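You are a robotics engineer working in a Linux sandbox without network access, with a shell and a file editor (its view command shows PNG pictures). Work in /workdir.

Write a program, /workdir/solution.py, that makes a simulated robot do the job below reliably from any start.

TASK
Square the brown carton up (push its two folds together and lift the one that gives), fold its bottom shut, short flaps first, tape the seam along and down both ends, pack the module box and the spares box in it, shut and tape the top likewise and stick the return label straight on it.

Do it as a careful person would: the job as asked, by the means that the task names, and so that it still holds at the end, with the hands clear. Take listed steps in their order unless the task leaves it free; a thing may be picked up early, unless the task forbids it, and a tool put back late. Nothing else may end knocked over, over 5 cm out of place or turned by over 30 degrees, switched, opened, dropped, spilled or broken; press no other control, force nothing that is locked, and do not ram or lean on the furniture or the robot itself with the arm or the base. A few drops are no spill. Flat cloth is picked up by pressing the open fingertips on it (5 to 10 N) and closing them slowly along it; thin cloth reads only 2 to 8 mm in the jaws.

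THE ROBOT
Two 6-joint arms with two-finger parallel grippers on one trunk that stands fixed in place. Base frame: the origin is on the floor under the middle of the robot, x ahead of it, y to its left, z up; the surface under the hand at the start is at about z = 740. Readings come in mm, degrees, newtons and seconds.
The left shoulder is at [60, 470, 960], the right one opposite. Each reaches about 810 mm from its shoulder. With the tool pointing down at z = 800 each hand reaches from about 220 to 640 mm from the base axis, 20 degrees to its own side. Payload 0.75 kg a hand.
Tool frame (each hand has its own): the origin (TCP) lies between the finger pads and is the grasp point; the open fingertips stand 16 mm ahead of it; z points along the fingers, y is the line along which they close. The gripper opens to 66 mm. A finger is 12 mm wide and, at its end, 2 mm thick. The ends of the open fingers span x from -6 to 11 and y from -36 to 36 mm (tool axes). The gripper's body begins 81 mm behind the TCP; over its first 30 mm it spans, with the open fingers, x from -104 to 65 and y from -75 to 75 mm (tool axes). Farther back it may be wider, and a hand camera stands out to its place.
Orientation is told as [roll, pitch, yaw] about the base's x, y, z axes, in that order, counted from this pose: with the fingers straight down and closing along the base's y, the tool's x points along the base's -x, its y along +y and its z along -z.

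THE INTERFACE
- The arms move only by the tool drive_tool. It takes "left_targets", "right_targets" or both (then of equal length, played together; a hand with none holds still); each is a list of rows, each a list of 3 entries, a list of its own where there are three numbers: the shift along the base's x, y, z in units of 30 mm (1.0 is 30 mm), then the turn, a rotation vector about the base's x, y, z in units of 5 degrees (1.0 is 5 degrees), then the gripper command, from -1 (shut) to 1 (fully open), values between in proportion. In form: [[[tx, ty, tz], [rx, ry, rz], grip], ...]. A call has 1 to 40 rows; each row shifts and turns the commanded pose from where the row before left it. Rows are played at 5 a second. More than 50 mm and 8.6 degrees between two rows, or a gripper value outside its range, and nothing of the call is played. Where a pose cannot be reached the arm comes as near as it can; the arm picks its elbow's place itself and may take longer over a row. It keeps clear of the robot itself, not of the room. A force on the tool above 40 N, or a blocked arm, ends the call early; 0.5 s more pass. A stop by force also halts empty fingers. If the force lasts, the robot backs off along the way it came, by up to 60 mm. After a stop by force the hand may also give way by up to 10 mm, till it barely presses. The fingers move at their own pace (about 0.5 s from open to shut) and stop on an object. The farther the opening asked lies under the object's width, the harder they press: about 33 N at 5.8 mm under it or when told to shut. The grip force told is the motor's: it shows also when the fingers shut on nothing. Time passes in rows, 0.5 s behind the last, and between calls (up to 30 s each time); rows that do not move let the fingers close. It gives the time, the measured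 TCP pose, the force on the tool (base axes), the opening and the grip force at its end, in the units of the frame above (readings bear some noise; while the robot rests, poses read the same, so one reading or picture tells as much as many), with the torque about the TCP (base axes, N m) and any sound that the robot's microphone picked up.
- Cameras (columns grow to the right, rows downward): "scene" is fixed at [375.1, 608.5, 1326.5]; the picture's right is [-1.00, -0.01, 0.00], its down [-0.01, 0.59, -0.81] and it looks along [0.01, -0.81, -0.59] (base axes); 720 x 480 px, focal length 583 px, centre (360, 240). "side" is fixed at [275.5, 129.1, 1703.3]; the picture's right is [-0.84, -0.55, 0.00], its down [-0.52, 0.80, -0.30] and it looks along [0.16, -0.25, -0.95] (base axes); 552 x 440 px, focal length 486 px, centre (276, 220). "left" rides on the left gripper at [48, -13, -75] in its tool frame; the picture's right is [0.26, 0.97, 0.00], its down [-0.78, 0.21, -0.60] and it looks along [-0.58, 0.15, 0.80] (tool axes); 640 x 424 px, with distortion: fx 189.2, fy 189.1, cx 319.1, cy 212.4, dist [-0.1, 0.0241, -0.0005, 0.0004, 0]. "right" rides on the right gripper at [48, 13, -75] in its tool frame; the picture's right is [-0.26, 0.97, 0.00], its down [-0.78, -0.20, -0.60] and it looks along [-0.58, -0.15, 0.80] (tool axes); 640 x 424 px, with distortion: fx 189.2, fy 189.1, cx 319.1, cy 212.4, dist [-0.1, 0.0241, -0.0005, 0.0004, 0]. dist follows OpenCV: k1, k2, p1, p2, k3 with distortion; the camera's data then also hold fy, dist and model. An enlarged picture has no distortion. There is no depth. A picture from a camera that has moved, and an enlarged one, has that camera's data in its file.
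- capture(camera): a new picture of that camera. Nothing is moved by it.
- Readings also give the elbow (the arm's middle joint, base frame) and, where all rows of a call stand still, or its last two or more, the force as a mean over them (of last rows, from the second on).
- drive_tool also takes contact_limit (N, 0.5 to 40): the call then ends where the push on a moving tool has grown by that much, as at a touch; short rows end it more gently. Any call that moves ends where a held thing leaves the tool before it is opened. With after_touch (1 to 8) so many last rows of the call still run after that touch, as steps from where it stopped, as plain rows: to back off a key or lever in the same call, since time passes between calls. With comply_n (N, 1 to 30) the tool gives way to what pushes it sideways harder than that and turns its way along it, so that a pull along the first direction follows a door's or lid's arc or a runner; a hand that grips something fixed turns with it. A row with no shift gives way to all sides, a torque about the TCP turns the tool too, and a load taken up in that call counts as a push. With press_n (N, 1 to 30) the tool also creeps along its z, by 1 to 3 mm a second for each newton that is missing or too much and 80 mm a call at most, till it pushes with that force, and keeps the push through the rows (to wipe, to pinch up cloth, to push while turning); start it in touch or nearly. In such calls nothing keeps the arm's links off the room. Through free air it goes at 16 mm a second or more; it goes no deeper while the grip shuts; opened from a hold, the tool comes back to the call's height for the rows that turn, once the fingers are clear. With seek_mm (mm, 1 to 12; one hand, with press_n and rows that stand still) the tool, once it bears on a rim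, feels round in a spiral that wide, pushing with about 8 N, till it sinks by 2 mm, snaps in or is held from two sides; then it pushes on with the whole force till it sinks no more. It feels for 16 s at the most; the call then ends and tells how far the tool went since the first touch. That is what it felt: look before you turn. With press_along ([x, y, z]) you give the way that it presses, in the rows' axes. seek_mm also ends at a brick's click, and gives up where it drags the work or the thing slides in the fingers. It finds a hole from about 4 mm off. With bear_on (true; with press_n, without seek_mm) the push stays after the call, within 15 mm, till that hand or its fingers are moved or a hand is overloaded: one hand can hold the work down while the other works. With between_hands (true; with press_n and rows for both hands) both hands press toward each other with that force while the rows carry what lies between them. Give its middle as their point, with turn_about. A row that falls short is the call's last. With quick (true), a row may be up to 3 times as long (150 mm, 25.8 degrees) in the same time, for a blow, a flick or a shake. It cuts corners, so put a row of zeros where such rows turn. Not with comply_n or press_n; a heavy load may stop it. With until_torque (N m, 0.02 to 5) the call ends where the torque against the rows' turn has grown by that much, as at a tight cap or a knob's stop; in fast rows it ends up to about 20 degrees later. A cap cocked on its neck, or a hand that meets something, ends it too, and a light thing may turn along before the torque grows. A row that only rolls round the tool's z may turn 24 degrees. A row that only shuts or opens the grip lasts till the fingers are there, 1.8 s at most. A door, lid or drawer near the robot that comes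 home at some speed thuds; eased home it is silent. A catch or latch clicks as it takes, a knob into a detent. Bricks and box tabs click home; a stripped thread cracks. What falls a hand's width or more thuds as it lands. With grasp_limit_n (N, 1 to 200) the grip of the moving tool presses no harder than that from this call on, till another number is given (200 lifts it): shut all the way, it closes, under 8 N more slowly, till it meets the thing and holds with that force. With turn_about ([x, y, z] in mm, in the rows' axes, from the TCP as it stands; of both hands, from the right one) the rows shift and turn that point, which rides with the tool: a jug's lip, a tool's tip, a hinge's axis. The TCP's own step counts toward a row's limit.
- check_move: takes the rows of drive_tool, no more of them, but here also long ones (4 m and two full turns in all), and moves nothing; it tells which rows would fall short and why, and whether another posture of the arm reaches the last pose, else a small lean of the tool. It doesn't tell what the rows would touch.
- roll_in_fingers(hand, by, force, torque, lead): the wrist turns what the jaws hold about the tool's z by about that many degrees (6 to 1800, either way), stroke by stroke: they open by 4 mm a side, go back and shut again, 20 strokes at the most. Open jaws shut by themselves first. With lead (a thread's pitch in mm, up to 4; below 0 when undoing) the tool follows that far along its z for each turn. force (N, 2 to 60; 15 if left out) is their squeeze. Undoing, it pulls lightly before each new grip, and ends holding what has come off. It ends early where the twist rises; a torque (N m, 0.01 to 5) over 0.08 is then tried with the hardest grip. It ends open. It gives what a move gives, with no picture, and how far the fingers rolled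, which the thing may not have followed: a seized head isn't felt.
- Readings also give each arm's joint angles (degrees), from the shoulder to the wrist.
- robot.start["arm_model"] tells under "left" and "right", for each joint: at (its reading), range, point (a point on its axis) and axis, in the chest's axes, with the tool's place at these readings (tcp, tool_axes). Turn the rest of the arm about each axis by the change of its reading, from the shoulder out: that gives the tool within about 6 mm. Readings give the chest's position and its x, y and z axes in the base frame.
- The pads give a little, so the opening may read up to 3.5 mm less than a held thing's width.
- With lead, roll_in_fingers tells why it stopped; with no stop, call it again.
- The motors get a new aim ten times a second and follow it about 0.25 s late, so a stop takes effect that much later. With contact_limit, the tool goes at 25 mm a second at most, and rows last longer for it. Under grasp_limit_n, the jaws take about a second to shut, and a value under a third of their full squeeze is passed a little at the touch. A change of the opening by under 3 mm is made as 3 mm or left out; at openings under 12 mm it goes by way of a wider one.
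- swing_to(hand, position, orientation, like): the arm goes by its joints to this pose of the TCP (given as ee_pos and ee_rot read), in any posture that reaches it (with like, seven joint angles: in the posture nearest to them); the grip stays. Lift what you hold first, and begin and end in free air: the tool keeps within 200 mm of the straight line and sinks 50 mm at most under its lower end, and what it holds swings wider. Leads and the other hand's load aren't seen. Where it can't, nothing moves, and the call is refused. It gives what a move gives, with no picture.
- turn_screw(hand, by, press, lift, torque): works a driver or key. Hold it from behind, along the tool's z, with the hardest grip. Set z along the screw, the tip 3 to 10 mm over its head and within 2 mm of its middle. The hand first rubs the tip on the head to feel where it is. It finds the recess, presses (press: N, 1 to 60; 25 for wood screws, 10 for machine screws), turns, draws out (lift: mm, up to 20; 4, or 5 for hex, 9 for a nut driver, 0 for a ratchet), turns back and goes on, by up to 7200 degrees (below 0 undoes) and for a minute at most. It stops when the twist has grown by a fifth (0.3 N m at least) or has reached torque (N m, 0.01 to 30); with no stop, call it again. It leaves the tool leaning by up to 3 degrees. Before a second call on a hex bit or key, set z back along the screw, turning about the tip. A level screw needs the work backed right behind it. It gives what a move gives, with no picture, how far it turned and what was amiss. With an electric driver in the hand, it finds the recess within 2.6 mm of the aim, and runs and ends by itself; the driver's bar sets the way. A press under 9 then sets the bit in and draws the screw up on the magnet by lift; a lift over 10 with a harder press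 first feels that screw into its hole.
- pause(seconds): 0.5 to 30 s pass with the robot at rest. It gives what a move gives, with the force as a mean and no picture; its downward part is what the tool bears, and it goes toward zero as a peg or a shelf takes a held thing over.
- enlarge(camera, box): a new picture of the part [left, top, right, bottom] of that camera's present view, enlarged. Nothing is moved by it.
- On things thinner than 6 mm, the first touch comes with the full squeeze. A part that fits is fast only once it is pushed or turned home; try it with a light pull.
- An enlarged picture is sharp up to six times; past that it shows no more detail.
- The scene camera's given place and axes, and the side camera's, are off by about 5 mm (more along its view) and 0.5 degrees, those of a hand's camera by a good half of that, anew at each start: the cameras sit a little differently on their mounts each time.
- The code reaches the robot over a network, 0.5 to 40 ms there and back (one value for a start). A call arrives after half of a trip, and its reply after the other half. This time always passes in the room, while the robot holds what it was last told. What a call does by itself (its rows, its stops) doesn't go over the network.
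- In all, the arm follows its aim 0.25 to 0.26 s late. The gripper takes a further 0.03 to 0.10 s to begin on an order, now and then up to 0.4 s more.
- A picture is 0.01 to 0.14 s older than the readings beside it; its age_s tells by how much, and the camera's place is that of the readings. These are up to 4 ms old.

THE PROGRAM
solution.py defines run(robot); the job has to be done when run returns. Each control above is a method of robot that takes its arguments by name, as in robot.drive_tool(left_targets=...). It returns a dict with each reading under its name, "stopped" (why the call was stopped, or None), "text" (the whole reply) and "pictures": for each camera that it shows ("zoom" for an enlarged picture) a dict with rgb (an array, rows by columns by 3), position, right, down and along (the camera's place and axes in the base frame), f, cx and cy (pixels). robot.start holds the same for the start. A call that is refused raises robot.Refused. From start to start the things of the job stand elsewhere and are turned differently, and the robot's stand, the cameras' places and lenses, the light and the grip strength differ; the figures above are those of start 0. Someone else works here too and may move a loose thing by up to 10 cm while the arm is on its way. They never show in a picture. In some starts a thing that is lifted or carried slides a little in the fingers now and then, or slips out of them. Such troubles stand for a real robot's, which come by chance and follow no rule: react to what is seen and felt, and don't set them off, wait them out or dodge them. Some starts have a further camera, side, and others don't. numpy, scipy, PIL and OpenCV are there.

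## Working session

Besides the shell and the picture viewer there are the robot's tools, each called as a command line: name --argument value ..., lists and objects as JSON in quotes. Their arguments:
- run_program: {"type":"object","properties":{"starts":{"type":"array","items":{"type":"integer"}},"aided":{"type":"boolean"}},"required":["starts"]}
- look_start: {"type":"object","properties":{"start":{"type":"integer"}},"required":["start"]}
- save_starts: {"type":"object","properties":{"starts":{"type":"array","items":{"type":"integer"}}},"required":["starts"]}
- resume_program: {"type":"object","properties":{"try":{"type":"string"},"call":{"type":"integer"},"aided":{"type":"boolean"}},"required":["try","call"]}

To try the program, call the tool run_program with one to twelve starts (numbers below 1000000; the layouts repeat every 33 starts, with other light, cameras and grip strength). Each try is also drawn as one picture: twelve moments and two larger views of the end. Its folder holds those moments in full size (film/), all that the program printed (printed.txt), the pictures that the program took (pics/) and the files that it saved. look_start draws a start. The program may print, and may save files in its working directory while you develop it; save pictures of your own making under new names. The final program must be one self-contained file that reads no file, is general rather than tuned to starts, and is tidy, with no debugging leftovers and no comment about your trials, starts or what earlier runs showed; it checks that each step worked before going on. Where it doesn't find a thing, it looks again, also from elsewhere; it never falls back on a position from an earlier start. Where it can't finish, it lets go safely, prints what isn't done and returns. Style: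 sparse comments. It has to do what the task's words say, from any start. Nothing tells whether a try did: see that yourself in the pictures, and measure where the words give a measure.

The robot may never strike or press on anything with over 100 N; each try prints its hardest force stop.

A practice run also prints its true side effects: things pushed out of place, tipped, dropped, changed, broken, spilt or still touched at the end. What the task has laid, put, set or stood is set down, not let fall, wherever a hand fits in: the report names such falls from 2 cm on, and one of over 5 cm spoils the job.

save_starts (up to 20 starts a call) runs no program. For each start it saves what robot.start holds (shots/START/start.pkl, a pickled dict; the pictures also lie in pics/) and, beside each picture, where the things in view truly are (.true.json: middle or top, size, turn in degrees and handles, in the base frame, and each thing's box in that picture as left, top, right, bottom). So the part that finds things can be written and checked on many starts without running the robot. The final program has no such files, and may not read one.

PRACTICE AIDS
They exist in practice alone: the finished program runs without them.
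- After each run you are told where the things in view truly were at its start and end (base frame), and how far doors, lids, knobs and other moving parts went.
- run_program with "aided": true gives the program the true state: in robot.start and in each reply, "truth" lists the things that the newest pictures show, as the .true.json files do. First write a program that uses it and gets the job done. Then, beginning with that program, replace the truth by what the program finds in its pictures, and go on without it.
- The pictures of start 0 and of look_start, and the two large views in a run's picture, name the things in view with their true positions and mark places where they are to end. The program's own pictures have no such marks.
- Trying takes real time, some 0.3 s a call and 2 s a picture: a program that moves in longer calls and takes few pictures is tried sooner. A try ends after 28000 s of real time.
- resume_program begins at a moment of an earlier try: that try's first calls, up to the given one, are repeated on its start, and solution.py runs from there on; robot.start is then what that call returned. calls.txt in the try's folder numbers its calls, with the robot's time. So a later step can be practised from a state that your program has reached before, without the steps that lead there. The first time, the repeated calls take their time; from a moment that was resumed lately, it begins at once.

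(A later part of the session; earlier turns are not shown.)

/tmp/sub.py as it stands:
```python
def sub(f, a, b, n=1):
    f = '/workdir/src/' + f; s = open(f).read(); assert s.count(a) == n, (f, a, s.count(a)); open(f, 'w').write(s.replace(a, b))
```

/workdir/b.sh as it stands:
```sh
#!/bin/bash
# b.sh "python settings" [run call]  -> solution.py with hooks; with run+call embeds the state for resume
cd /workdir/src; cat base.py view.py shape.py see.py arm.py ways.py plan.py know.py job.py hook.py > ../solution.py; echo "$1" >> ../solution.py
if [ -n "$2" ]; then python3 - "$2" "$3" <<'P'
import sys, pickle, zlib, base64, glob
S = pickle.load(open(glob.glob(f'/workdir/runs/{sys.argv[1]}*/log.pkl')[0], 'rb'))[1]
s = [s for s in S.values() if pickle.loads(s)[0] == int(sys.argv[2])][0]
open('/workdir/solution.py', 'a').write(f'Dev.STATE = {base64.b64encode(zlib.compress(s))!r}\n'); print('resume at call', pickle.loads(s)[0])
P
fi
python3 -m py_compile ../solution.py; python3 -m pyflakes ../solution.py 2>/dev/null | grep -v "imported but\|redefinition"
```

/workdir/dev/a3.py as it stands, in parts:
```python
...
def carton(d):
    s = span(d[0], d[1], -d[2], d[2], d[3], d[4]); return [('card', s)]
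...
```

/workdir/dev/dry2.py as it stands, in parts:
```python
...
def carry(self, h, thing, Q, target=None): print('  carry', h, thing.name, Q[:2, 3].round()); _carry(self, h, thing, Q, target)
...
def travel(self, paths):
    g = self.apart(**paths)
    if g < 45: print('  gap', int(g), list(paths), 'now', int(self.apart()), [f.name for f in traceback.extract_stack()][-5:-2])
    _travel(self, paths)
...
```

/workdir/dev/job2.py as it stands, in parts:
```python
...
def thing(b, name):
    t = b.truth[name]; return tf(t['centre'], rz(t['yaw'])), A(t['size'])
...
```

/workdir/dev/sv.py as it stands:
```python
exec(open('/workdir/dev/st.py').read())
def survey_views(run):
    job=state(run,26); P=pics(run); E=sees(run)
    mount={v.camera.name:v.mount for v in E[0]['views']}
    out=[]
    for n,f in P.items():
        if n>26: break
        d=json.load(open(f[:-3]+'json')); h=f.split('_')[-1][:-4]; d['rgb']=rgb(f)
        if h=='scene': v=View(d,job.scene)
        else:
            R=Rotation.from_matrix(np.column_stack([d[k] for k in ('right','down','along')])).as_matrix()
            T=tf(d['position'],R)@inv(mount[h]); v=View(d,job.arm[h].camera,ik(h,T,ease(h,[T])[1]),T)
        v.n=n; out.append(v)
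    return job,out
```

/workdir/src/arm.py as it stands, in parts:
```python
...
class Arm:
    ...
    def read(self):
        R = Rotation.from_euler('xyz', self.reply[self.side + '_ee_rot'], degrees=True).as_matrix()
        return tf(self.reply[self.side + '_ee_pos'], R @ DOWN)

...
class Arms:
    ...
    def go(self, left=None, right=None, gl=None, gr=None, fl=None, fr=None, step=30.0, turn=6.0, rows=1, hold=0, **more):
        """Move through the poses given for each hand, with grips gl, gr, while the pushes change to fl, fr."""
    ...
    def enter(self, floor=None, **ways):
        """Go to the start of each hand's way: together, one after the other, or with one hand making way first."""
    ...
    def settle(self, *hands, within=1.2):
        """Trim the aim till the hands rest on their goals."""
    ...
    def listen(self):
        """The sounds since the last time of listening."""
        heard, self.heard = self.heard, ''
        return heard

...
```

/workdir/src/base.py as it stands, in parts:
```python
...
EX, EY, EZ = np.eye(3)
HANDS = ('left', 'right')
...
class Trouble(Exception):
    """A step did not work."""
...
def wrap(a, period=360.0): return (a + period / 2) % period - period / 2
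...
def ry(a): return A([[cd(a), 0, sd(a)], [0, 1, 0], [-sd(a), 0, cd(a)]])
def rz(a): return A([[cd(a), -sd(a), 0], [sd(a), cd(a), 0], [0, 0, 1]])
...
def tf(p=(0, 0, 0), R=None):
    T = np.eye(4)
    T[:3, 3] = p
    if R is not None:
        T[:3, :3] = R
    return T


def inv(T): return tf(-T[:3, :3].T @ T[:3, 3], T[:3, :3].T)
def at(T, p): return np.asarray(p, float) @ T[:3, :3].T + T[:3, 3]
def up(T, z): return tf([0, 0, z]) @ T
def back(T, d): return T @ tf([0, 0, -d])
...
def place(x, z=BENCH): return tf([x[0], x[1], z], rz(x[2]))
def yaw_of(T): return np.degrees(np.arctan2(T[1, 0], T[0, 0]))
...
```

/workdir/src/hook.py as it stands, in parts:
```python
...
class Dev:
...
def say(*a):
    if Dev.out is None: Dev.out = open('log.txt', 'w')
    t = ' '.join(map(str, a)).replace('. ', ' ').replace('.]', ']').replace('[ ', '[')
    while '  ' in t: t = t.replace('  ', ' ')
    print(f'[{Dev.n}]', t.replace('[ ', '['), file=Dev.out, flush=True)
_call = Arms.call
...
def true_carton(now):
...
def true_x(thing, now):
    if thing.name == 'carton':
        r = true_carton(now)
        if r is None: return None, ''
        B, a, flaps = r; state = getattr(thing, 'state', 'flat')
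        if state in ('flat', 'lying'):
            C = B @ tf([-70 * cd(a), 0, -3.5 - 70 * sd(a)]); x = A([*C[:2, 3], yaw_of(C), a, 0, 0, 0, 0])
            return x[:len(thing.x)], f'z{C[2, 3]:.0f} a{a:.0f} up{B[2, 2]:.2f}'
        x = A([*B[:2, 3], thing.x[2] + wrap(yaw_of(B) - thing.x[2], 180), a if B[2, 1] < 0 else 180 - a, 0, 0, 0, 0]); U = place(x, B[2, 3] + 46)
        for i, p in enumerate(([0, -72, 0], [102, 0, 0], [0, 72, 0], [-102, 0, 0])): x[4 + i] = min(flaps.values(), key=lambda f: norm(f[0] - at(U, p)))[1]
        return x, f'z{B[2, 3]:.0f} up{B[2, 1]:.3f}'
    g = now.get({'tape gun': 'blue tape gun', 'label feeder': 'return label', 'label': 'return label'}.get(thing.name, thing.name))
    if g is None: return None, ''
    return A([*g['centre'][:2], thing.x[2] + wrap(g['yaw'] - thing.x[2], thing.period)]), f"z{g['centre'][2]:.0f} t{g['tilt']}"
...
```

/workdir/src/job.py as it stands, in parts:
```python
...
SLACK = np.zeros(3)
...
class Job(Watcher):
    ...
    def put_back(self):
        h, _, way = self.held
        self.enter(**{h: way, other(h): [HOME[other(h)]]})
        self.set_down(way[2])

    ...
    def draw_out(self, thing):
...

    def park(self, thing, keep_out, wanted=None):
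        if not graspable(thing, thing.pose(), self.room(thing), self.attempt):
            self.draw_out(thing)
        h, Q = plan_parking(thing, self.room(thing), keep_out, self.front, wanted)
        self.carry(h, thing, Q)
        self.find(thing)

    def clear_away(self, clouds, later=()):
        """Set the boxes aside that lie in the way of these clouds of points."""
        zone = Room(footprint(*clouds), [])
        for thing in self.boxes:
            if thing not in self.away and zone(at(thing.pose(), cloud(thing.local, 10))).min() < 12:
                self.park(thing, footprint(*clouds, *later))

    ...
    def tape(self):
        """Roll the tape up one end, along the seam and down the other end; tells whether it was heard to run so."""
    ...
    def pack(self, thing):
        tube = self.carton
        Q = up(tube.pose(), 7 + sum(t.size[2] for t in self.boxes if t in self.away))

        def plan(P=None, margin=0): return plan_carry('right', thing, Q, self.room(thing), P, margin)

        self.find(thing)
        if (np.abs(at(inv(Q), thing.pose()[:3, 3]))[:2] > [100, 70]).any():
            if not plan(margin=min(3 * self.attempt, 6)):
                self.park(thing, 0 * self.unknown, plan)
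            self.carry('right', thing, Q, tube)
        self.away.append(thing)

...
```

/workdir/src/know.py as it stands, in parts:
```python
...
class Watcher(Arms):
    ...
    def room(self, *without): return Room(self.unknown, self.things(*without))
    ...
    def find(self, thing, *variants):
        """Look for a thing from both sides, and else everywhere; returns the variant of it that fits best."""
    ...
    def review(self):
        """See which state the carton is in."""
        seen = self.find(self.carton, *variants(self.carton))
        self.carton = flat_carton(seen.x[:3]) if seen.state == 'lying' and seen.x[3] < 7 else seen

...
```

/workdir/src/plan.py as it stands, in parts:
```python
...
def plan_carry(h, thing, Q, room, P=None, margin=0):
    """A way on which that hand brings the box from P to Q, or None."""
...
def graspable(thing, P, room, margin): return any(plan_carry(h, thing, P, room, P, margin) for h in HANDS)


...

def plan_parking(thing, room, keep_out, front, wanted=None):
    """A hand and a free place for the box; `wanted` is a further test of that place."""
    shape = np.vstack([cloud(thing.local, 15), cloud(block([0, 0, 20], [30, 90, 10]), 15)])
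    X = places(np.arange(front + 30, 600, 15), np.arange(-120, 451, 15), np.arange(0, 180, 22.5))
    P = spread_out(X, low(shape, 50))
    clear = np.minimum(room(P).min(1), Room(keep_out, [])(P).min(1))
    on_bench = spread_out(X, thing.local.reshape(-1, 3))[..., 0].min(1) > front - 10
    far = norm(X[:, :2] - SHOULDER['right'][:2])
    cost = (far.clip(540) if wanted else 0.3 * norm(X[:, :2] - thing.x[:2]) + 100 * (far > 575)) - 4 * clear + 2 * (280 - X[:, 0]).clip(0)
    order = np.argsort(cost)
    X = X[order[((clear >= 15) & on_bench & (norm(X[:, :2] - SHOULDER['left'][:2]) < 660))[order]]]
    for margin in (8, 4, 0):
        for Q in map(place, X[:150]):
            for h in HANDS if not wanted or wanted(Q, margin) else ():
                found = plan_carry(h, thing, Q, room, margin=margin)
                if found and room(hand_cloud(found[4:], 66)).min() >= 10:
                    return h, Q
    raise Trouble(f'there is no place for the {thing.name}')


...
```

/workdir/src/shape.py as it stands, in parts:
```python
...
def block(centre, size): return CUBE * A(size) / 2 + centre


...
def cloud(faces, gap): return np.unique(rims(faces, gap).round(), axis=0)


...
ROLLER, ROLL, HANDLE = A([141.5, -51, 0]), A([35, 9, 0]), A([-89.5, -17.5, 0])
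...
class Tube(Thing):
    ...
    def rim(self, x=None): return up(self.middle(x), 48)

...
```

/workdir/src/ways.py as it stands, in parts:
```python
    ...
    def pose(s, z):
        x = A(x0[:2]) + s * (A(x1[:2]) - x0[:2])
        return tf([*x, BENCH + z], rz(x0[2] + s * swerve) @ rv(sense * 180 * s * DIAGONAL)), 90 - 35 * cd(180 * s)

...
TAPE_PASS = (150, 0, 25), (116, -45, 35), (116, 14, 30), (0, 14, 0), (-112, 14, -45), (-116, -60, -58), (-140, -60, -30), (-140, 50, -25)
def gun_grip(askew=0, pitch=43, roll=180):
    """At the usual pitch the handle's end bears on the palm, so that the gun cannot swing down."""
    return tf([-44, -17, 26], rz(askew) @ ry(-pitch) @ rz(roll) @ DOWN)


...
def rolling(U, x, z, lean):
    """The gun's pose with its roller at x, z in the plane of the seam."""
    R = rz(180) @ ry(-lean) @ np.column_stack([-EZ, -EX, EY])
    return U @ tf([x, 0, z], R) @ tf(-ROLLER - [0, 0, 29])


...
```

View /tmp/o.png

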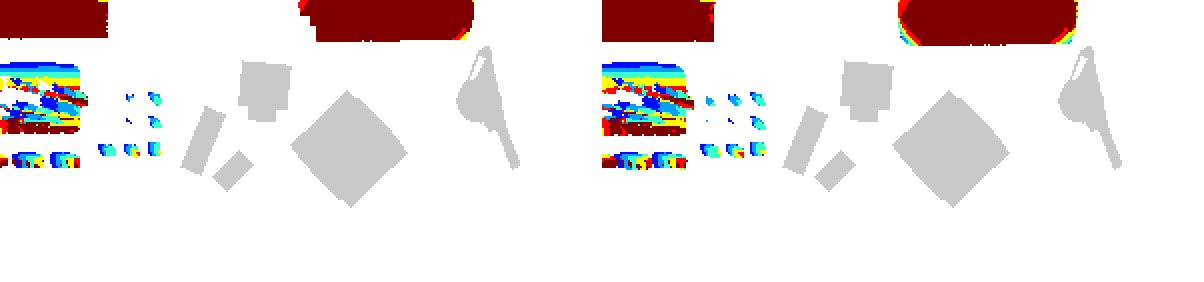

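```bash
cd /workdir/src; PYTHONPATH=/tmp python3 - <<'E'
from sub import sub
sub('plan.py','''def plan_parking(thing, room, keep_out, front, wanted=None):
    """A hand and a free place for the box; `wanted` is a further test of that place."""''','''def plan_parking(thing, room, keep_out, front, goal=None):
    """A hand and a free place for the box, or None; given a goal, a place from which the right hand takes it on to there."""''')
sub('plan.py',"cost = (far.clip(540) if wanted else","cost = (far.clip(540) if goal is not None else")
sub('plan.py',"for h in HANDS if not wanted or wanted(Q, margin) else ():","for h in HANDS if goal is None or plan_carry('right', thing, goal, room, Q, margin) else ():")
sub('plan.py',"    raise Trouble(f'there is no place for the {thing.name}')\n","")
sub('job.py','''    def park(self, thing, keep_out, wanted=None):
        if not graspable(thing, thing.pose(), self.room(thing), self.attempt):
            self.draw_out(thing)
        h, Q = plan_parking(thing, self.room(thing), keep_out, self.front, wanted)
        self.carry(h, thing, Q)
''','''    def park(self, thing, keep_out, goal=None):
        def plan(*without): return plan_parking(thing, self.room(*without), keep_out, self.front, goal)

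        if not graspable(thing, thing.pose(), self.room(thing), self.attempt):
            self.draw_out(thing)
        found = plan(thing)
        if not found and goal is not None and (crowded := plan(*self.boxes)):
            self.clear_away([at(crowded[1], cloud(block([0, 0, 20], [190, 120, 10]), 15))])
            found = plan(thing)
        if not found:
            raise Trouble(f'there is no place for the {thing.name}')
        h, Q = found
        self.carry(h, thing, Q)
''')
sub('job.py','''        Q = up(tube.pose(), 7 + sum(t.size[2] for t in self.boxes if t in self.away))

        def plan(P=None, margin=0): return plan_carry('right', thing, Q, self.room(thing), P, margin)

        self.find(thing)''','''        Q = up(tube.pose(), 7 + sum(t.size[2] for t in self.boxes if t in self.away))
        self.find(thing)''')
sub('job.py','''            if not plan(margin=min(3 * self.attempt, 6)):
                self.park(thing, 0 * self.unknown, plan)''','''            if not plan_carry('right', thing, Q, self.room(thing), margin=min(3 * self.attempt, 6)):
                self.park(thing, 0 * self.unknown, Q)''')
E
cd ..; python3 --version; sed -i "s/if g < 45: print/if g < 0: print/" dev/dry2.py; time python3 dev/dry2.py 109_start12 133_start114 | grep -v hop; W=150 ./L 133_start114 268 300 | grep -v hop
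```

```text
Python 3.13.15
109_start12
  station [ 430. -170.  -46.]
  carry left module box [450. 195.]
  carry left spares box [375. 120.]
  drag [ 380. -120.  -75.]
  carry left spares box [330. 300.]
  carry left module box [330.  30.]
  carry right module box [ 430. -170.]
  carry left spares box [330.  15.]
  carry right spares box [ 430. -170.]
  ok 420
133_start114
  station [ 380. -146.  -46.]
  carry left module box [430. 330.]
  carry left spares box [280. 360.]
  drag [370.  50. -70.]
  carry left module box [280.  30.]
  carry right module box [ 380. -146.]
  carry left spares box [280.  15.]
  carry right spares box [ 380. -146.]
  ok 407
[268] fold_l:1752 l [328 -54 931] e[0 -4 1] 1d F[2 2 7] w2.5 | r [346 -163 941] e[5 3 -2] 1d F[-6 -4 6]
[269] fold_l:1752 l [326 -55 931] e[-1 -5 1] 1d F[2 5 6] w2.5 | r [348 -162 920] e[2 0 -6] 1d F[2 2 10]
[270] fold_l:1752 l [325 -55 931] e[-2 -5 2] 1d F[0 3 6] w2.2 | r [348 -163 909] e[2 -2 -3] 1d F[4 2 26]
[271] fold_l:1765 l [326 -55 932] e[-2 -5 2] 1d F[0 4 2] w2.2
[272] unpinc:1910 l [328 -53 933] e[1 -3 3] 1d F[0 5 2] w21.5
[273] unpinc:1911 l [271 -33 944] e[-1 -3 0] F[1 -12 -5] w21.2
[274] fold_l:1767 l [272 -32 987] e[0 -2 -2] F[0 -1 -6] w21.2
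[275] fold_l:1745 l [272 -32 988] e[0 -2 -2] F[2 -3 -7]
[276] fold_l:1746 l [339 -11 1006] e[1 -2 -1] F[1 -1 -4]
[279] SEE carton inverted [360 -134 -41 92 91 90 36 90] m0.77 s90 err [9 1 0 0 1 0 4 0] z859 up-1.000
[280] fold_l:1748 l [352 -51 964] e[-1 -1 1] 1d F[-4 10 0]
[281] fold_l:1749 l [344 -62 956] e[0 -1 2] F[-5 9 0]
[282] fold_l:1752 l [337 -69 944] e[-1 -1 1] F[3 1 8] | r [348 -163 909] e[1 -2 -3] 1d F[1 -1 24]
[283] fold_l:1752 l [328 -72 917] e[-6 1 -9] 2d F[5 -4 9] | r [348 -163 909] e[1 -2 -3] 1d F[0 0 23]
[284] fold_l:1752 l [326 -73 916] e[-7 -1 4] 1d F[1 -1 32] | r [347 -165 908] e[0 -3 -3] 1d F[-1 -3 24]
[285] fold_l:1772 l [330 -76 923] e[-4 -3 5] 1d F[0 0 -1]
[286] fold_l:1774 l [337 -79 926] e[8 2 7] 1d F[-2 12 3] w21.8
[287] fold_l:1774 l [331 -88 926] e[8 2 6] 1d F[-2 13 3] w44.0
[288] fold_l:1774 l [327 -96 928] e[9 1 8] 1d F[-2 11 3] o
[289] fold_l:1775 l [324 -96 916] e[6 2 3] F[4 -5 19] o
[290] fold_l:1776 r [347 -162 1009] e[1 0 -3] 1d F[1 1 -5]
[291] fold_l:1778 r [276 -228 1045] e[0 0 -1] F[5 4 4]
[294] SEE carton inverted [357 -137 -40 91 58 85 56 85] m0.76 s92 err [7 -1 1 -1 -32 -5 -34 -5] z859 up-1.000 of [73, 57, 62, 91, 85, 67, 83, 24]
[294] TROUBLE a long flap stands open seal:1864 fold_long_flaps:1781
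[297] MARK let_go
[298] let_go:2038 l [324 -96 965] e[0 -1 -1] F[1 -2 -6] o
[299] let_go:2038 r [276 -226 1093] e[0 1 -1] F[-5 -3 -6]
[300] review:1426 l [301 -26 1050] e[-1 -1 1] F[3 -7 -1] o | r [273 -230 1049] e[-1 0 0] 1d F[3 6 4]
real	0m59.494s
user	0m53.834s
sys	0m0.618s
```

```bash
cd /workdir; W=170 ./L 133_start77 178 228 | grep -v hop; grep -n "ROLLER" -B1 -A3 src/ways.py | sed -n 1,60p
```

```text
[179] SEE tape gun [528 -413 -3] m0.84 s103 err [-4 0 0] z769 t0
[180] grasp:1483 r [491 -429 808] e[-5 0 -3] 1d F[4 1 -2] w49.3
[181] grasp:1484 r [490 -432 781] e[-4 -3 -1] 1d F[-6 0 4] w49.3
[182] grasp:1485 r [494 -430 782] e[0 -1 -1] 1d F[-7 -2 3] w49.3
[185] SEE tape gun [528 -414 -3] m0.75 s93 err [-4 -1 0] z769 t0
[186] grasp:1487 r [493 -428 751] e[-1 1 -3] 1d F[-5 -1 6] w49.3
[187] grasp:1490 r [495 -427 751] e[0 1 -3] F[-4 -1 7] w21.8
[188] lift:1499 r [497 -429 811] e[1 0 0] F[8 3 -13] w21.8
[188] MARK tape
[189] HELD tape gun m0.72 [3.3 0 -1.7] [0.6 -9.1 0.2] err centre [-4 0 0] handle [-4 0 0]
[190] tape:1824 r [497 -486 937] e[-63 -151 -114] 50d F[-12 0 -7] w21.8
[191] tape:1824 r [559 -336 1052] e[-1 -1 1] F[1 0 -1] w21.8
[194] HELD tape gun m0.80 [0.4 0.4 0.8] [0.5 0 0.1] err centre [2 -1 5] handle [1 -1 5]
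[195] tape:1829 r [560 -340 993] e[-4 -2 0] F[1 0 -1] w21.8
[196] tape:1830 r [561 -338 990] e[-4 0 -3] 1d F[-13 0 -5] w21.8
[197] tape:1830 r [566 -339 993] e[2 -1 0] F[-13 2 -5] w21.8
[198] tape:1830 r [566 -339 993] e[2 0 0] F[5 0 -5] w21.8
[199] tape:1831 r [555 -326 988] e[3 0 -5] 1d F[17 -2 -6] w21.8
[200] tape:1833 l [339 -122 916] e[10 8 3] 1d F[-5 14 19] o | r [551 -322 991] e[-1 4 -3] 2d F[20 -4 -4] w22.1 heard: rip
[201] tape:1834 r [551 -318 1023] e[-1 8 -3] 2d F[5 -2 -11] w22.7
[202] tape:1835 l [339 -123 916] e[10 7 3] 1d F[1 2 22] o | r [548 -318 1060] e[5 0 -3] F[3 1 -9] w22.1
[203] tape:1837 r [515 -284 1073] e[6 0 2] F[15 1 2] w21.8
[204] tape:1838 r [515 -286 1070] e[6 -2 -1] 1d F[11 0 5] w22.1 heard: snap, rip
[205] tape:1839 r [443 -212 1082] e[1 6 -3] 1d F[10 3 4] w22.1 heard: rip, rip
[206] tape:1840 l [325 -131 936] e[-4 -1 -7] F[0 -2 -7] o
[207] tape:1841 l [359 -80 944] e[2 0 1] F[-9 12 -1] w33.0
[208] tape:1842 l [357 -80 917] e[1 0 5] 1d F[-1 1 6] w33.0
[209] tape:1843 l [357 -80 916] e[1 0 5] 1d F[2 -4 24] w33.0
[210] tape:1844 r [241 -15 1064] e[-6 10 -4] 2d F[2 -11 -2] w22.4 heard: rip, rip, rip, rip, rip
[211] tape:1845 l [356 -80 916] e[0 0 4] 1d F[8 -10 24] w33.0 | r [198 27 1016] e[-1 6 2] 1d F[2 0 -1] w21.8
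[212] tape:1847 r [208 18 1015] e[2 3 0] 2d F[-4 17 -6] w22.1 heard: rip
[213] tape:1848 r [209 16 989] e[3 1 5] 2d F[-4 5 2] w22.4 heard: rip
[214] tape:1849 r [186 37 984] e[-2 5 0] F[0 -7 -4] w22.4
[215] tape:1852 r [410 -178 1154] e[6 2 3] F[-7 -6 -11] w22.1 heard: snap
[216] seal:1867 l [356 -81 922] e[0 -1 -4] 1d F[4 -6 -5] w33.0
[217] seal:1868 l [361 -31 988] e[1 0 -3] F[11 -12 -1] w33.0
[218] put_ba:1516 l [400 329 992] e[0 -1 2] 1d F[10 -4 -1] w33.0 | r [514 -442 889] e[18 -13 78] 21d F[1 2 1] w22.1
[219] put_ba:1516 l [400 330 992] e[0 0 2] F[7 -3 -1] w33.0 | r [495 -432 812] e[-1 -3 1] 1d F[-2 1 1] w22.1
[220] set_do:1504 r [495 -431 776] e[0 -3 4] 1d F[-8 -1 1] w22.1
[221] set_do:1506 r [489 -432 752] e[-5 -3 -2] 1d F[-5 -1 4] w21.8
[222] set_do:1509 r [489 -432 752] e[-5 -3 -2] 1d F[3 0 0] w49.9
[223] set_do:1512 r [492 -431 813] e[-3 -2 -1] 1d F[8 3 -8] w49.9
[224] review:1426 l [312 -56 1045] e[-1 -1 -1] 1d F[-5 11 -5] w33.0 | r [383 -363 1001] e[105 -107 -45] 42d F[2 0 -6] w49.9
[225] review:1426 l [312 -57 1045] e[-1 -1 0] 1d F[-4 7 -2] w33.0 | r [278 -257 1046] e[0 -1 0] 1d F[1 1 -6] w49.9
[228] SEE carton inverted [371 -162 -45 93 87 90 93 90] m0.91 s228 err [-4 0 0 1 -3 0 3 0] z859 up-1.000 of [228, 64, 159, 205, 227, 163, 198, 67]
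[228] TROUBLE the tape has not run from end to end seal:1875
209-    R = rz(180) @ ry(-lean) @ np.column_stack([-EZ, -EX, EY])
210:    return U @ tf([x, 0, z], R) @ tf(-ROLLER - [0, 0, 29])
211-
212-
213-def on_label(P, y, z, hold, tilt=68): return P @ tool([0, y, z], 90 + hold[0], tilt, hold[1])
```

```bash
cd /workdir; cat > /tmp/t.py <<'E'
import glob,re,sys
for f in sorted(sum((glob.glob(f'runs/{r}_*/log.txt') for r in sys.argv[1:]),[])):
    L=open(f).read().split('\n'); 
    for i,l in enumerate(L):
        if 'MARK tape' in l:
            seg=[]
            for m in L[i+1:i+45]:
                if 'put_ba' in m or 'MARK' in m: break
                seg.append(m)
            H=[re.search(r'm(\S+) \[(.*?)\] \[(.*?)\](.*)',m) for m in seg if 'HELD' in m]
            k=[j for j,m in enumerate(seg) if 'HELD' in m][-1] if H else 0
            mv=[m for m in seg[k+1:] if ' tape:' in m]
            snd=''.join('S' if 'snap' in m else 'r' if 'rip' in m else '.' for m in mv)
            print(f.split('/')[1][:12].ljust(12), l.split()[0].ljust(5), ' '.join(h[3].split()[1].rjust(5) for h in H), snd.rjust(24), H[-1][4][4:] if H else '')
E
python3 /tmp/t.py 126 127 131 133; sed -n 195,211p src/ways.py; grep -n "ROLLER =" -A22 src/shape.py
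```

```text
126_start23  [213]  -1.1   0.8      ...rr..rr....r.rr.S  centre [3 2 2] handle [3 2 2]
126_start23  [514]  -1.1   0.1      ...rrr..r....r.rr.S  centre [2 1 3] handle [2 1 4]
126_start26  [271]  -0.7   0.3    .....rrr..r....r.rr.S  centre [3 -1 -1] handle [4 -1 -3]
126_start26  [579]  -1.8    -0    .....rr..rr....r.rr.S  centre [2 -1 -1] handle [3 -0 -1]
126_start29  [211]  -1.8   0.3      ...rr..rr....r.rr.S  centre [2 3 4] handle [3 4 4]
126_start29  [514]  -1.6  -0.4      ...rrr..r....r.rr.S  centre [2 4 4] handle [2 4 6]
126_start30  [339]    -1  -0.2    .....rr..rr....r.rr.S  centre [3 -0 6] handle [3 0 7]
126_start30  [641]  -1.1  -3.3     ....rr..rr....r.rr.S  centre [3 -0 5] handle [3 1 6]
126_start31  [214]  -1.2   0.1     ....rrr..r....r.rr.S  centre [2 -2 -2] handle [3 -2 -2]
126_start31  [524]  -1.6   0.1      ...rr..rr....r.rr.S  centre [3 -2 -3] handle [3 -3 -2]
126_start32  [265]  -1.3   0.2      ...rrr..r....r.rr.S  centre [3 -1 4] handle [4 -2 4]
126_start32  [562]  -0.3   0.5    .....rrr.rr....r.rr.S  centre [4 -1 4] handle [4 -2 4]
127_start33  [219]  -5.7  -3.1    .....rr..rr....r.rr.S  centre [-2 4 2] handle [-0 5 3]
127_start33  [523]    -7  -2.6    .....rrr..r....r.rr.S  centre [-2 4 2] handle [-0 5 2]
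127_start34  [303]  -3.2  -0.5     ....rr..rr....r.rr.S  centre [1 2 1] handle [1 3 1]
127_start34  [616]  -4.7  -0.1     ....rr..rr....r.rrSS  centre [1 1 0] handle [2 1 0]
127_start35  [212]  -5.1    -1    .....rr..rr....r.rr.S  centre [4 1 0] handle [4 -0 -1]
127_start35  [519]    -3    -7      ...rrr..r....r.rr.S  centre [2 -0 3] handle [3 -0 2]
127_start36  [461]  -0.2  -4.7      ...rr..rr....r.rr.S  centre [2 1 1] handle [2 4 2]
127_start36  [789]  -0.8  -0.9    .....rr..rr....r.rr.S  centre [3 2 -1] handle [3 2 0]
127_start58  [249]  -1.3  -0.5    .....rrr..r....r.r..S  centre [1 -0 -8] handle [2 -1 -8]
127_start81  [280]  -9.5  -0.1    .....rr..rr....r.rr.S  centre [-0 5 0] handle [-0 7 1]
127_start81  [593]  -8.9  -0.5      ...rr..rr....r.rr.S  centre [-1 4 -0] handle [0 6 0]
127_start83  [253]  -0.1  -0.7    .....rrr..r....r.rr.S  centre [5 2 -2] handle [5 3 -2]
127_start83  [565]  -1.6  -0.3      ...rrr..r....r.rr.S  centre [4 1 -0] handle [5 1 -1]
127_start84  [335]  -1.5  -8.5    .....rr..rr....r.rr.S  centre [-0 2 -2] handle [1 2 -1]
127_start84  [658]  -2.5  -0.3     ....rrr..r....r.r..S  centre [-0 2 -0] handle [1 3 0]
131_start38  [214]   0.8  -0.8     ....rr..rr....r.rr.S  centre [1 4 -4] handle [2 4 -5]
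131_start38  [523]  -3.1                       ..  centre [7 0 -4] handle [7 -1 -6]
131_start38  [592]    -2   0.1      ...rr..rr....r.rr.S  centre [2 4 -3] handle [2 4 -3]
131_start41  [219]  -0.7  -0.2    .....rr..rr..r.r.r..S  centre [0 3 3] handle [1 4 4]
131_start41  [614]  -0.4  -0.2      ...rr..rr....r.rr.S  centre [1 4 3] handle [2 5 3]
131_start44  [191]  -1.6    -3      ...rr..rr....r.rr.S  centre [2 -0 5] handle [2 -0 6]
131_start44  [277]  -2.5  -0.4     ..............r.rr.S  centre [0 -1 5] handle [1 0 6]
131_start44  [360]  -4.2    -4      ...rrr..r....r.rr.S  centre [2 1 4] handle [3 0 4]
131_start49  [237]  -0.6   0.4      ...rr..rr....r.rr.S  centre [3 -1 2] handle [4 -0 3]
131_start49  [543]  -1.1   0.6    .....rrr..r....r.rr.S  centre [3 -1 2] handle [4 -1 2]
131_start52  [223]  -8.6  -0.6     ....rr..rr....r.rr.S  centre [2 -2 7] handle [2 -1 6]
131_start52  [533]  -8.8  -0.7     ....r..r.r....r.rr.S  centre [2 -1 6] handle [2 -1 6]
131_start57  [307] -10.6  -0.4    .....r...Sr....r.r..S  centre [1 4 6] handle [1 5 7]
131_start57  [398]  -9.8  -0.6    .....r...rrr...r.rr.S  centre [1 4 6] handle [1 6 6]
131_start57  [703]  -9.2    -1       ..r...Sr....r.rr.S  centre [1 4 7] handle [1 4 6]
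131_start57  [792] -11.3  -0.3     ....rr..rr....r.rS.S  centre [1 4 5] handle [2 5 7]
131_start69  [269]  -2.3   1.6      ...rr.r.r....r.rr.S  centre [1 4 -4] handle [2 5 -4]
131_start69  [572]  -2.2  -2.7      ...rrr..r....r.rr.S  centre [1 3 -3] handle [1 4 -4]
133_start114 [372]    -8  -0.7      ...rr..rr....r.rr.S  centre [2 8 -5] handle [3 7 -6]
133_start51  [287]  -9.4  -0.4    .....rr..rr....r.rr.S  centre [-0 4 2] handle [0 3 2]
133_start51  [693]    -9  -0.2     ....rr..rr....r.rr.S  centre [0 3 1] handle [1 3 1]
133_start60  [221]  -0.5  -0.4    .....rr..rr....r.rr.S  centre [4 -0 0] handle [4 0 1]
133_start60  [557]    -2  -0.1     ....rr..rrr...r.rr.S  centre [4 -1 0] handle [4 1 1]
133_start61  [226]  -1.1  -0.2    .....rr.r.r....r.rr.S  centre [2 -0 -0] handle [2 1 1]
133_start61  [588]    -1  -0.7     ....rr..rr....r.rr.S  centre [2 0 1] handle [3 0 2]
133_start72  [218]  -0.8  -3.7     ....rrr..r....r.rr.S  centre [-1 4 -4] handle [0 4 -5]
133_start72  [521]  -2.6  -4.8      ...rr..rr....r.rS.S  centre [-0 4 -4] handle [1 4 -4]
133_start77  [188]  -9.1    -0    .....r...Sr....r.rr.S  centre [2 -1 5] handle [1 -1 5]
133_start77  [279]  -9.2     0    .....r.r.rr....r.rr.S  centre [1 -1 5] handle [2 -1 5]
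133_start77  [583] -11.1   0.1      ...r...Sr....r.rS.S  centre [1 -1 5] handle [2 -1 5]
133_start77  [673] -11.6     0      ...r...Sr....r.rS.S  centre [1 -1 5] handle [2 -0 5]

def reaching_gun(G):
    grips = [G @ gun_grip(askew) for askew in (0, 3, -3, 6, -6)]
    return easiest('right', ([up(T, 55) @ tf(R=ry(pitch)), up(T, 28), T] for pitch in (8, 0) for T in grips), 4.5)


def shoving_gun(G0, G1, room):
    """Fingers from above slide the gun from G0 to G1."""
    grips = (gun_grip(0, pitch, roll) for pitch in (0, 8, -8) for roll in (180, 0))
    return easiest('right', ([up(G0 @ T, 55), up(G0 @ T, 28), G0 @ T, G1 @ T, up(G1 @ T, 60)] for T in grips), 8, room)


def rolling(U, x, z, lean):
    """The gun's pose with its roller at x, z in the plane of the seam."""
    R = rz(180) @ ry(-lean) @ np.column_stack([-EZ, -EX, EY])
    return U @ tf([x, 0, z], R) @ tf(-ROLLER - [0, 0, 29])
```

```bash
cd /workdir; grep -n "ROLLER" src/*.py | head -5; grep -n "def tape_gun" -A16 src/shape.py; grep -n "def gun_grip" -B3 -A4 src/ways.py; cat >> src/hook.py <<'E'
def watch_tape(job):
    seen = {}
    ih = job.in_hand
    def in_hand(*a): seen['g'] = g = ih(*a); return g
    job.in_hand = in_hand; go = job.go; U = job.carton.rim()
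    def g(*a, **k):
        go(*a, **k)
        if 'g' not in seen or traceback.extract_stack()[-2].name != 'tape': return
        now = {}
        for c in ('scene', 'left', 'right'): Dev.n += 1; Dev.shots.append((Dev.n, c)); now.update({t['name']: t for t in _call(job, 'capture', camera=c)['truth']})
        t, c = now.get('blue tape gun'), true_carton(now); T = job.right.pose() @ seen['g']
        if t and c:
            p, q = at(inv(U), t['centre']), at(inv(U), t['handles'][0]); p0, q0 = at(inv(U) @ T, [0, 0, 29]), at(inv(U) @ T, [-93, -16, 29])
            ang = lambda d: np.degrees(np.arctan2(d[2], d[0])); da = wrap(ang(q - p) - ang(q0 - p0)); r0 = at(inv(U) @ T, ROLLER + [0, 0, 29]); r = p + ry(-da) @ (r0 - p0); C = at(inv(U), c[0][:3, 3])
            say('    roller believed', r0.round(), 'true', (r - C * [1, 1, 0]).round(), f'dlean {da:.1f} carton', C.round(), f'yaw {wrap(yaw_of(c[0]) - yaw_of(U), 180):.0f}')
    job.go = g
    say('WHOLE', job.tape()); job.go = go
    job.go(left=up(job.left.goal, 15), fl=SLACK, step=5); job.go(left=back(up(job.left.goal, 15), 70)); job.put_back(); job.review()
E
./b.sh "Dev.tries = 1; Dev.last=3; Dev.instead=watch_tape" 133_start77 188
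```

```text
src/job.py:371:        ex, self.right.point = U[:3, 0], at(grip, ROLLER + [0, 0, 29])
src/shape.py:69:ROLLER, ROLL, HANDLE = A([141.5, -51, 0]), A([35, 9, 0]), A([-89.5, -17.5, 0])
src/shape.py:78:                  ('other', drum(ROLLER, 12.5, 5, 53, 8)), ('other', strip), ('other', plate)],
src/ways.py:210:    return U @ tf([x, 0, z], R) @ tf(-ROLLER - [0, 0, 29])
72:def tape_gun():
73-    mid = A([0, 0, 29])
74-    strip = block(mid, [105, 1, 48]) @ rz(-42).T + [112, -3, 0]
75-    plate = A([[[-45, -30, 2], [135, -58, 2], [60, 30, 2], [-45, 12, 2]]], float)
76-    return Thing('tape gun', 360,
77-                 [('blue', block(HANDLE + mid, [128, 19.5, 30])), ('tape', drum(ROLL, 53.8, 5, 53)), ('blue', drum(ROLL, 37, 52, 53.5)),
78-                  ('other', drum(ROLLER, 12.5, 5, 53, 8)), ('other', strip), ('other', plate)],
79-                 [(colours('tape'), circle(ROLL[:2], 47)), (colours('blue'), circle(ROLL[:2], 22)),
80-                  (colours('blue'), border(HANDLE[:2], (110, 6))), (SURFACES['blue'][1], border(HANDLE[:2] - [15, 0], (135, 60)))], 45.0)
81-
82-
83-def label_feeder():
84-    return Thing('label feeder', 360, [('dark', block([0, 37, 37], [118, 108, 74])), ('white', block([0, 0, 75], [64.5, 101, 0.4]))],
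85-                 [(colours('white', 'grey'), border(0, (52, 88))), (colours('dark'), border([0, 44], (96, 76))[10:]),
86-                  (TINTED, border([0, 20], (165, 185)))], 75.0)
87-
88-
188-TAPE_PASS = (150, 0, 25), (116, -45, 35), (116, 14, 30), (0, 14, 0), (-112, 14, -45), (-116, -60, -58), (-140, -60, -30), (-140, 50, -25)
189-
190-
191:def gun_grip(askew=0, pitch=43, roll=180):
192-    """At the usual pitch the handle's end bears on the palm, so that the gun cannot swing down."""
193-    return tf([-44, -17, 26], rz(askew) @ ry(-pitch) @ rz(roll) @ DOWN)
194-
195-
resume at call 188
```

resume_program --try "runs/133_start77" --call 188 --aided true

```text
start 77: the program ran to its end; ended at 433 s after 93 calls; force stops 0; side effects: none; picture: runs/134_start77/film.png
truly, at the start (base frame, mm): brown carton middle [365.0, -53.0, 742.0], turned -112.0 degrees; module box middle [317.0, 171.0, 755.0], turned -43.0 degrees; brown carton inside top [326.0, -37.0, 813.0], turned -112.0 degrees; spares box middle [332.0, 355.0, 756.0], turned -7.0 degrees; return label middle [472.0, 250.0, 815.0], turned -82.0 degrees; brown carton left wall middle [376.0, -25.0, 748.0], turned to 2.0 degrees (shut 90.0, open 0.0); brown carton back wall middle [313.0, -182.0, 751.0], turned to 178.0 degrees (shut 90.0, open 0.0); brown carton left bottom flap middle [302.0, 5.0, 748.0], turned to 0.0 degrees (shut 90.0, open 0.0); brown carton front bottom flap middle [287.0, -21.0, 742.0], turned to 0.0 degrees (shut 90.0, open 0.0); brown carton left top flap middle [451.0, -55.0, 748.0], turned to 0.0 degrees (shut 90.0, open 0.0); brown carton front top flap middle [443.0, -84.0, 742.0], turned to 0.0 degrees (shut 90.0, open 0.0); brown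 carton back bottom flap middle [235.0, -151.0, 751.0], turned to 0.0 degrees (shut 90.0, open 0.0); label feeder middle [505.0, 255.0, 777.0], turned -82.0 degrees; guide pin middle [390.0, 460.0, 753.0], turned -87.0 degrees; brown carton back top flap middle [391.0, -214.0, 751.0], turned to 0.0 degrees (shut 90.0, open 0.0); guide pin middle [450.0, 460.0, 753.0], turned -95.0 degrees
truly, at the end (base frame, mm): brown carton middle [327.0, -214.0, 859.0], turned -44.0 degrees; module box middle [317.0, 171.0, 755.0], turned -43.0 degrees; brown carton inside top [377.0, -162.0, 901.0], turned -44.0 degrees; spares box middle [332.0, 355.0, 756.0], turned -7.0 degrees; return label middle [472.0, 250.0, 815.0], turned -82.0 degrees; brown carton left bottom flap middle [329.0, -113.0, 903.0], turned to 90.0 degrees (shut 90.0, open 0.0); brown carton front bottom flap middle [352.0, -188.0, 907.0], turned to 90.3 degrees (shut 90.0, open 0.0); brown carton back bottom flap middle [398.0, -132.0, 907.0], turned to 90.3 degrees (shut 90.0, open 0.0); brown carton left wall middle [302.0, -89.0, 859.0], turned to 92.3 degrees (shut 90.0, open 0.0); brown carton right bottom flap middle [422.0, -207.0, 903.0], turned to 90.0 degrees (shut 90.0, open 0.0); brown carton back wall middle [423.0, -107.0, 859.0], turned to 87.7 degrees (shut 90.0, open 0.0); brown carton right wall middle [448.0, -231.0, 859.0], turned to 92.3 degrees (shut 90.0, open 0.0); brown carton left top flap middle [302.0, -89.0, 779.0], turned to -0.0 degrees (shut 90.0, open 0.0); brown carton front top flap middle [327.0, -214.0, 775.0], turned to -0.1 degrees (shut 90.0, open 0.0); brown carton back top flap middle [422.0, -107.0, 775.0], turned to 1.5 degrees (shut 90.0, open 0.0); brown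 carton right top flap middle [448.0, -231.0, 779.0], turned to 0.0 degrees (shut 90.0, open 0.0)
truly, parts that move: brown carton left wall turns from 90 (shut) to 0 (open) degrees: 2 at the start, 2 to 135 on the way, 92.3 at the end; brown carton back wall turns from 90 (shut) to 0 (open) degrees: 178 at the start, 45 to 178 on the way, 87.7 at the end; brown carton left bottom flap turns from 90 (shut) to 0 (open) degrees: 0 at the start, 0 to 108.8 on the way, 90 at the end; brown carton front bottom flap turns from 90 (shut) to 0 (open) degrees: 0 at the start, -1.5 to 90.4 on the way, 90.3 at the end; brown carton left top flap turns from 90 (shut) to 0 (open) degrees: 0 at the start, 0 to 0 on the way, -0 at the end; brown carton front top flap turns from 90 (shut) to 0 (open) degrees: 0 at the start, -0.2 to 7.2 on the way, -0.1 at the end; brown carton back bottom flap turns from 90 (shut) to 0 (open) degrees: 0 at the start, -1.3 to 90.4 on the way, 90.3 at the end; brown carton back top flap turns from 90 (shut) to 0 (open) degrees: 0 at the start, -3.9 to 2.8 on the way, 1.5 at the end
```

```bash
cd /workdir; W=150 ./L 134_start77 194 265 | grep -v hop | sed 's/ w2[0-9.]*//'
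```

```text
[194] HELD tape gun m0.80 [0.2 0.5 -1 ] [0.3 0.1 0 ] err centre [2 -1 5] handle [2 -1 5]
[195] g:2240 r [560 -341 994] e[-4 -3 0] 1d F[1 0 -2]
[198]  roller believed [131 -5 -37] true [132 -4 -37] dlean 0.4 carton [2 5 -49] yaw 0
[199] g:2240 r [561 -338 990] e[-3 0 -3] 1d F[-13 1 -6]
[200] g:2240 r [565 -338 994] e[0 0 0] 1d F[-14 1 -6]
[201] g:2240 r [556 -327 990] e[4 0 -4] 1d F[18 -2 -5]
[204]  roller believed [117 2 -39] true [118 2 -40] dlean 0.3 carton [2 5 -49] yaw 0
[205] g:2240 l [340 -123 916] e[11 7 3] 1d F[0 2 22] o | r [552 -322 991] e[0 4 -2] 2d F[18 -5 -4] heard: rip
[208]  roller believed [109 1 -36] true [116 1 -44] dlean 3.5 carton [2 5 -49] yaw 0
[209] g:2240 r [551 -320 1023] e[-1 6 -4] 2d F[6 -3 -11]
[212]  roller believed [107 0 -4] true [116 1 -13] dlean 4.0 carton [2 5 -49] yaw 0
[213] g:2240 l [339 -123 916] e[10 7 3] 1d F[0 8 17] o | r [549 -317 1061] e[5 1 -2] 1d F[7 0 -6]
[216]  roller believed [116 4 21] true [122 4 15] dlean 2.9 carton [2 5 -49] yaw 0
[217] g:2240 r [514 -283 1072] e[6 1 1] 1d F[15 1 1]
[220]  roller believed [92 5 14] true [95 5 11] dlean 1.5 carton [2 4 -49] yaw 0
[221] g:2240 r [515 -285 1070] e[6 -1 -1] 1d F[9 0 4] heard: snap, rip
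[224]  roller believed [95 3 11] true [92 3 12] dlean 0.9 carton [2 4 -49] yaw 0
[225] g:2240 r [443 -214 1082] e[1 5 -2] 2d F[10 3 4] heard: rip, rip
[228]  roller believed [19 0 11] true [13 -1 12] dlean -2.2 carton [2 5 -49] yaw 0
[229] g:2240 l [328 -132 939] e[-1 -2 -4] F[0 0 -6] o
[232]  roller believed [19 0 11] true [14 -3 12] dlean -2.1 carton [0 7 -49] yaw 0
[233] g:2240 l [358 -81 944] e[2 -1 1] F[-10 11 0] w33.0
[236]  roller believed [18 0 11] true [15 -3 11] dlean -1.6 carton [0 7 -49] yaw 0
[237] g:2240 l [358 -82 917] e[2 -2 5] 1d F[2 -1 6] w33.3
[240]  roller believed [19 0 11] true [15 -3 11] dlean -1.6 carton [0 7 -49] yaw 0
[241] g:2240 l [356 -81 916] e[0 -1 5] 1d F[2 -2 23] w33.0
[244]  roller believed [19 0 11] true [14 -4 12] dlean -2.1 carton [0 7 -49] yaw 0
[245] g:2240 r [239 -14 1064] e[-8 12 -4] 1d F[1 -11 -2] heard: rip, rip, rip, rip
[248]  roller believed [-106 2 7] true [-93 -3 12] dlean 3.9 carton [0 9 -49] yaw 0
[249] g:2240 l [356 -80 916] e[-1 1 5] 1d F[7 -8 22] w33.0 | r [198 26 1016] e[-2 5 1] 1d F[1 1 -1]
[252]  roller believed [-129 2 -13] true [-127 -4 -17] dlean -1.2 carton [0 10 -49] yaw 0
[253] g:2240 r [208 18 1015] e[2 3 0] 2d F[-5 19 -5] heard: rip
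[256]  roller believed [-113 2 -10] true [-116 -4 -20] dlean -3.6 carton [0 11 -49] yaw 0
[257] g:2240 r [208 17 988] e[3 2 5] 2d F[-4 4 1] heard: rip
[260]  roller believed [-112 1 -37] true [-117 -5 -49] dlean -4.6 carton [0 11 -49] yaw 0
[261] g:2240 r [186 39 984] e[-2 7 0] 1d F[3 -14 -5]
[264]  roller believed [-146 4 -45] true [-153 -3 -57] dlean -4.7 carton [0 11 -49] yaw 0
[265] g:2240 r [410 -178 1153] e[6 2 2] F[-7 -5 -11] heard: snap
```

```bash
cd /workdir; cat >> src/hook.py <<'E'
def try_wall(job):
    self = job; U = self.carton.rim(); ex = U[:3, 0]
    grip = self.in_hand('right', self.gun, inv(gun_grip()))
    def T(*p): return rolling(U, *p) @ inv(grip)
    self.enter(right=[T(*p) for p in TAPE_PASS])
    for f, lean, yaw, z0 in Dev.cases:
        try:
            def W(*p): return U @ tf([116, 0, 0], rz(yaw)) @ tf([-116, 0, 0]) @ inv(U) @ T(*p)
            self.go(right=T(150, 0, 25), hold=1)
            grip = self.in_hand('right', self.gun, grip, 'left', 'scene'); self.right.point = at(grip, ROLLER + [0, 0, 29])
            self.go(right=W(132, z0, lean)); self.settle('right'); self.go(right=W(115, z0, lean), step=5); h = [self.listen()]
            self.go(fr=-f * ex, fl=0.7 * f * ex - 14 * EZ, rows=4, hold=1); h.append(self.listen())
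            for z in (-26, -15, -4): self.go(right=W(115, z, lean), step=6); h.append(self.listen())
            self.go(right=W(114, 22, lean - 5), fr=SLACK, fl=-14 * EZ, step=4); h.append(self.listen())
            self.go(right=T(170, 30, 25), step=15); h.append(self.listen())
            say('CASE', f, lean, yaw, z0, h)
        except Trouble as why: say('CASE', f, lean, yaw, why)
E
./b.sh "Dev.tries = 1; Dev.last=3; Dev.instead=try_wall; Dev.cases=[(6,35,0,-37),(9,35,0,-37),(6,42,0,-37),(6,35,4,-37),(6,35,-4,-37),(3,35,0,-37),(6,35,0,-37),(12,35,0,-37)]" 133_start77 188
```

```text
resume at call 188
```

resume_program --try "runs/133_start77" --call 188 --aided true

```text
start 77: the program ran to its end; ended at 486 s after 115 calls; force stops 0; side effects: rc carton back bottom is still touched; rc carton front bottom is still touched; rc gun is still touched; picture: runs/135_start77/film.png
truly, at the start (base frame, mm): brown carton middle [365.0, -53.0, 742.0], turned -112.0 degrees; module box middle [317.0, 171.0, 755.0], turned -43.0 degrees; brown carton inside top [326.0, -37.0, 813.0], turned -112.0 degrees; spares box middle [332.0, 355.0, 756.0], turned -7.0 degrees; return label middle [472.0, 250.0, 815.0], turned -82.0 degrees; brown carton left wall middle [376.0, -25.0, 748.0], turned to 2.0 degrees (shut 90.0, open 0.0); brown carton back wall middle [313.0, -182.0, 751.0], turned to 178.0 degrees (shut 90.0, open 0.0); brown carton left bottom flap middle [302.0, 5.0, 748.0], turned to 0.0 degrees (shut 90.0, open 0.0); brown carton front bottom flap middle [287.0, -21.0, 742.0], turned to 0.0 degrees (shut 90.0, open 0.0); brown carton left top flap middle [451.0, -55.0, 748.0], turned to 0.0 degrees (shut 90.0, open 0.0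); brown carton front top flap middle [443.0, -84.0, 742.0], turned to 0.0 degrees (shut 90.0, open 0.0); brown carton back bottom flap middle [235.0, -151.0, 751.0], turned to 0.0 degrees (shut 90.0, open 0.0); label feeder middle [505.0, 255.0, 777.0], turned -82.0 degrees; guide pin middle [390.0, 460.0, 753.0], turned -87.0 degrees; brown carton back top flap middle [391.0, -214.0, 751.0], turned to 0.0 degrees (shut 90.0, open 0.0); guide pin middle [450.0, 460.0, 753.0], turned -95.0 degrees
truly, at the end (base frame, mm): brown carton middle [321.0, -221.0, 859.0], turned -45.0 degrees; module box middle [317.0, 171.0, 755.0], turned -43.0 degrees; brown carton inside top [371.0, -170.0, 901.0], turned -45.0 degrees; spares box middle [332.0, 355.0, 756.0], turned -7.0 degrees; return label middle [472.0, 250.0, 815.0], turned -82.0 degrees; brown carton left bottom flap middle [323.0, -121.0, 903.0], turned to 90.0 degrees (shut 90.0, open 0.0); brown carton back bottom flap middle [393.0, -141.0, 907.0], turned to 90.3 degrees (shut 90.0, open 0.0); brown carton left wall middle [297.0, -97.0, 859.0], turned to 92.2 degrees (shut 90.0, open 0.0); brown carton front bottom flap middle [346.0, -196.0, 907.0], turned to 90.3 degrees (shut 90.0, open 0.0); blue tape gun middle [566.0, -365.0, 1045.0], turned 141.0 degrees; brown carton back wall middle [418.0, -115.0, 859.0], turned to 87.8 degrees (shut 90.0, open 0.0); brown carton right bottom flap middle [416.0, -216.0, 903.0], turned to 90.0 degrees (shut 90.0, open 0.0); brown carton left top flap middle [297.0, -96.0, 779.0], turned to -0.0 degrees (shut 90.0, open 0.0); brown carton right wall middle [442.0, -239.0, 859.0], turned to 92.2 degrees (shut 90.0, open 0.0); brown carton front top flap middle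 [324.0, -218.0, 775.0], turned to 7.4 degrees (shut 90.0, open 0.0); leaflet middle [720.0, -6.0, 873.0], turned -98.0 degrees
truly, parts that move: brown carton left wall turns from 90 (shut) to 0 (open) degrees: 2 at the start, 2 to 92.3 on the way, 92.2 at the end; brown carton back wall turns from 90 (shut) to 0 (open) degrees: 178 at the start, 87.7 to 178 on the way, 87.8 at the end; brown carton left bottom flap turns from 90 (shut) to 0 (open) degrees: 0 at the start, 0 to 90 on the way, 90 at the end; brown carton front bottom flap turns from 90 (shut) to 0 (open) degrees: 0 at the start, 0 to 90.3 on the way, 90.3 at the end; brown carton left top flap turns from 90 (shut) to 0 (open) degrees: 0 at the start, 0 to 0 on the way, -0 at the end; brown carton front top flap turns from 90 (shut) to 0 (open) degrees: 0 at the start, 0 to 7.4 on the way, 7.4 at the end; brown carton back bottom flap turns from 90 (shut) to 0 (open) degrees: 0 at the start, 0 to 90.3 on the way, 90.3 at the end; brown carton back top flap turns from 90 (shut) to 0 (open) degrees: 0 at the start, -2.5 to 0 on the way, -2.3 at the end
```

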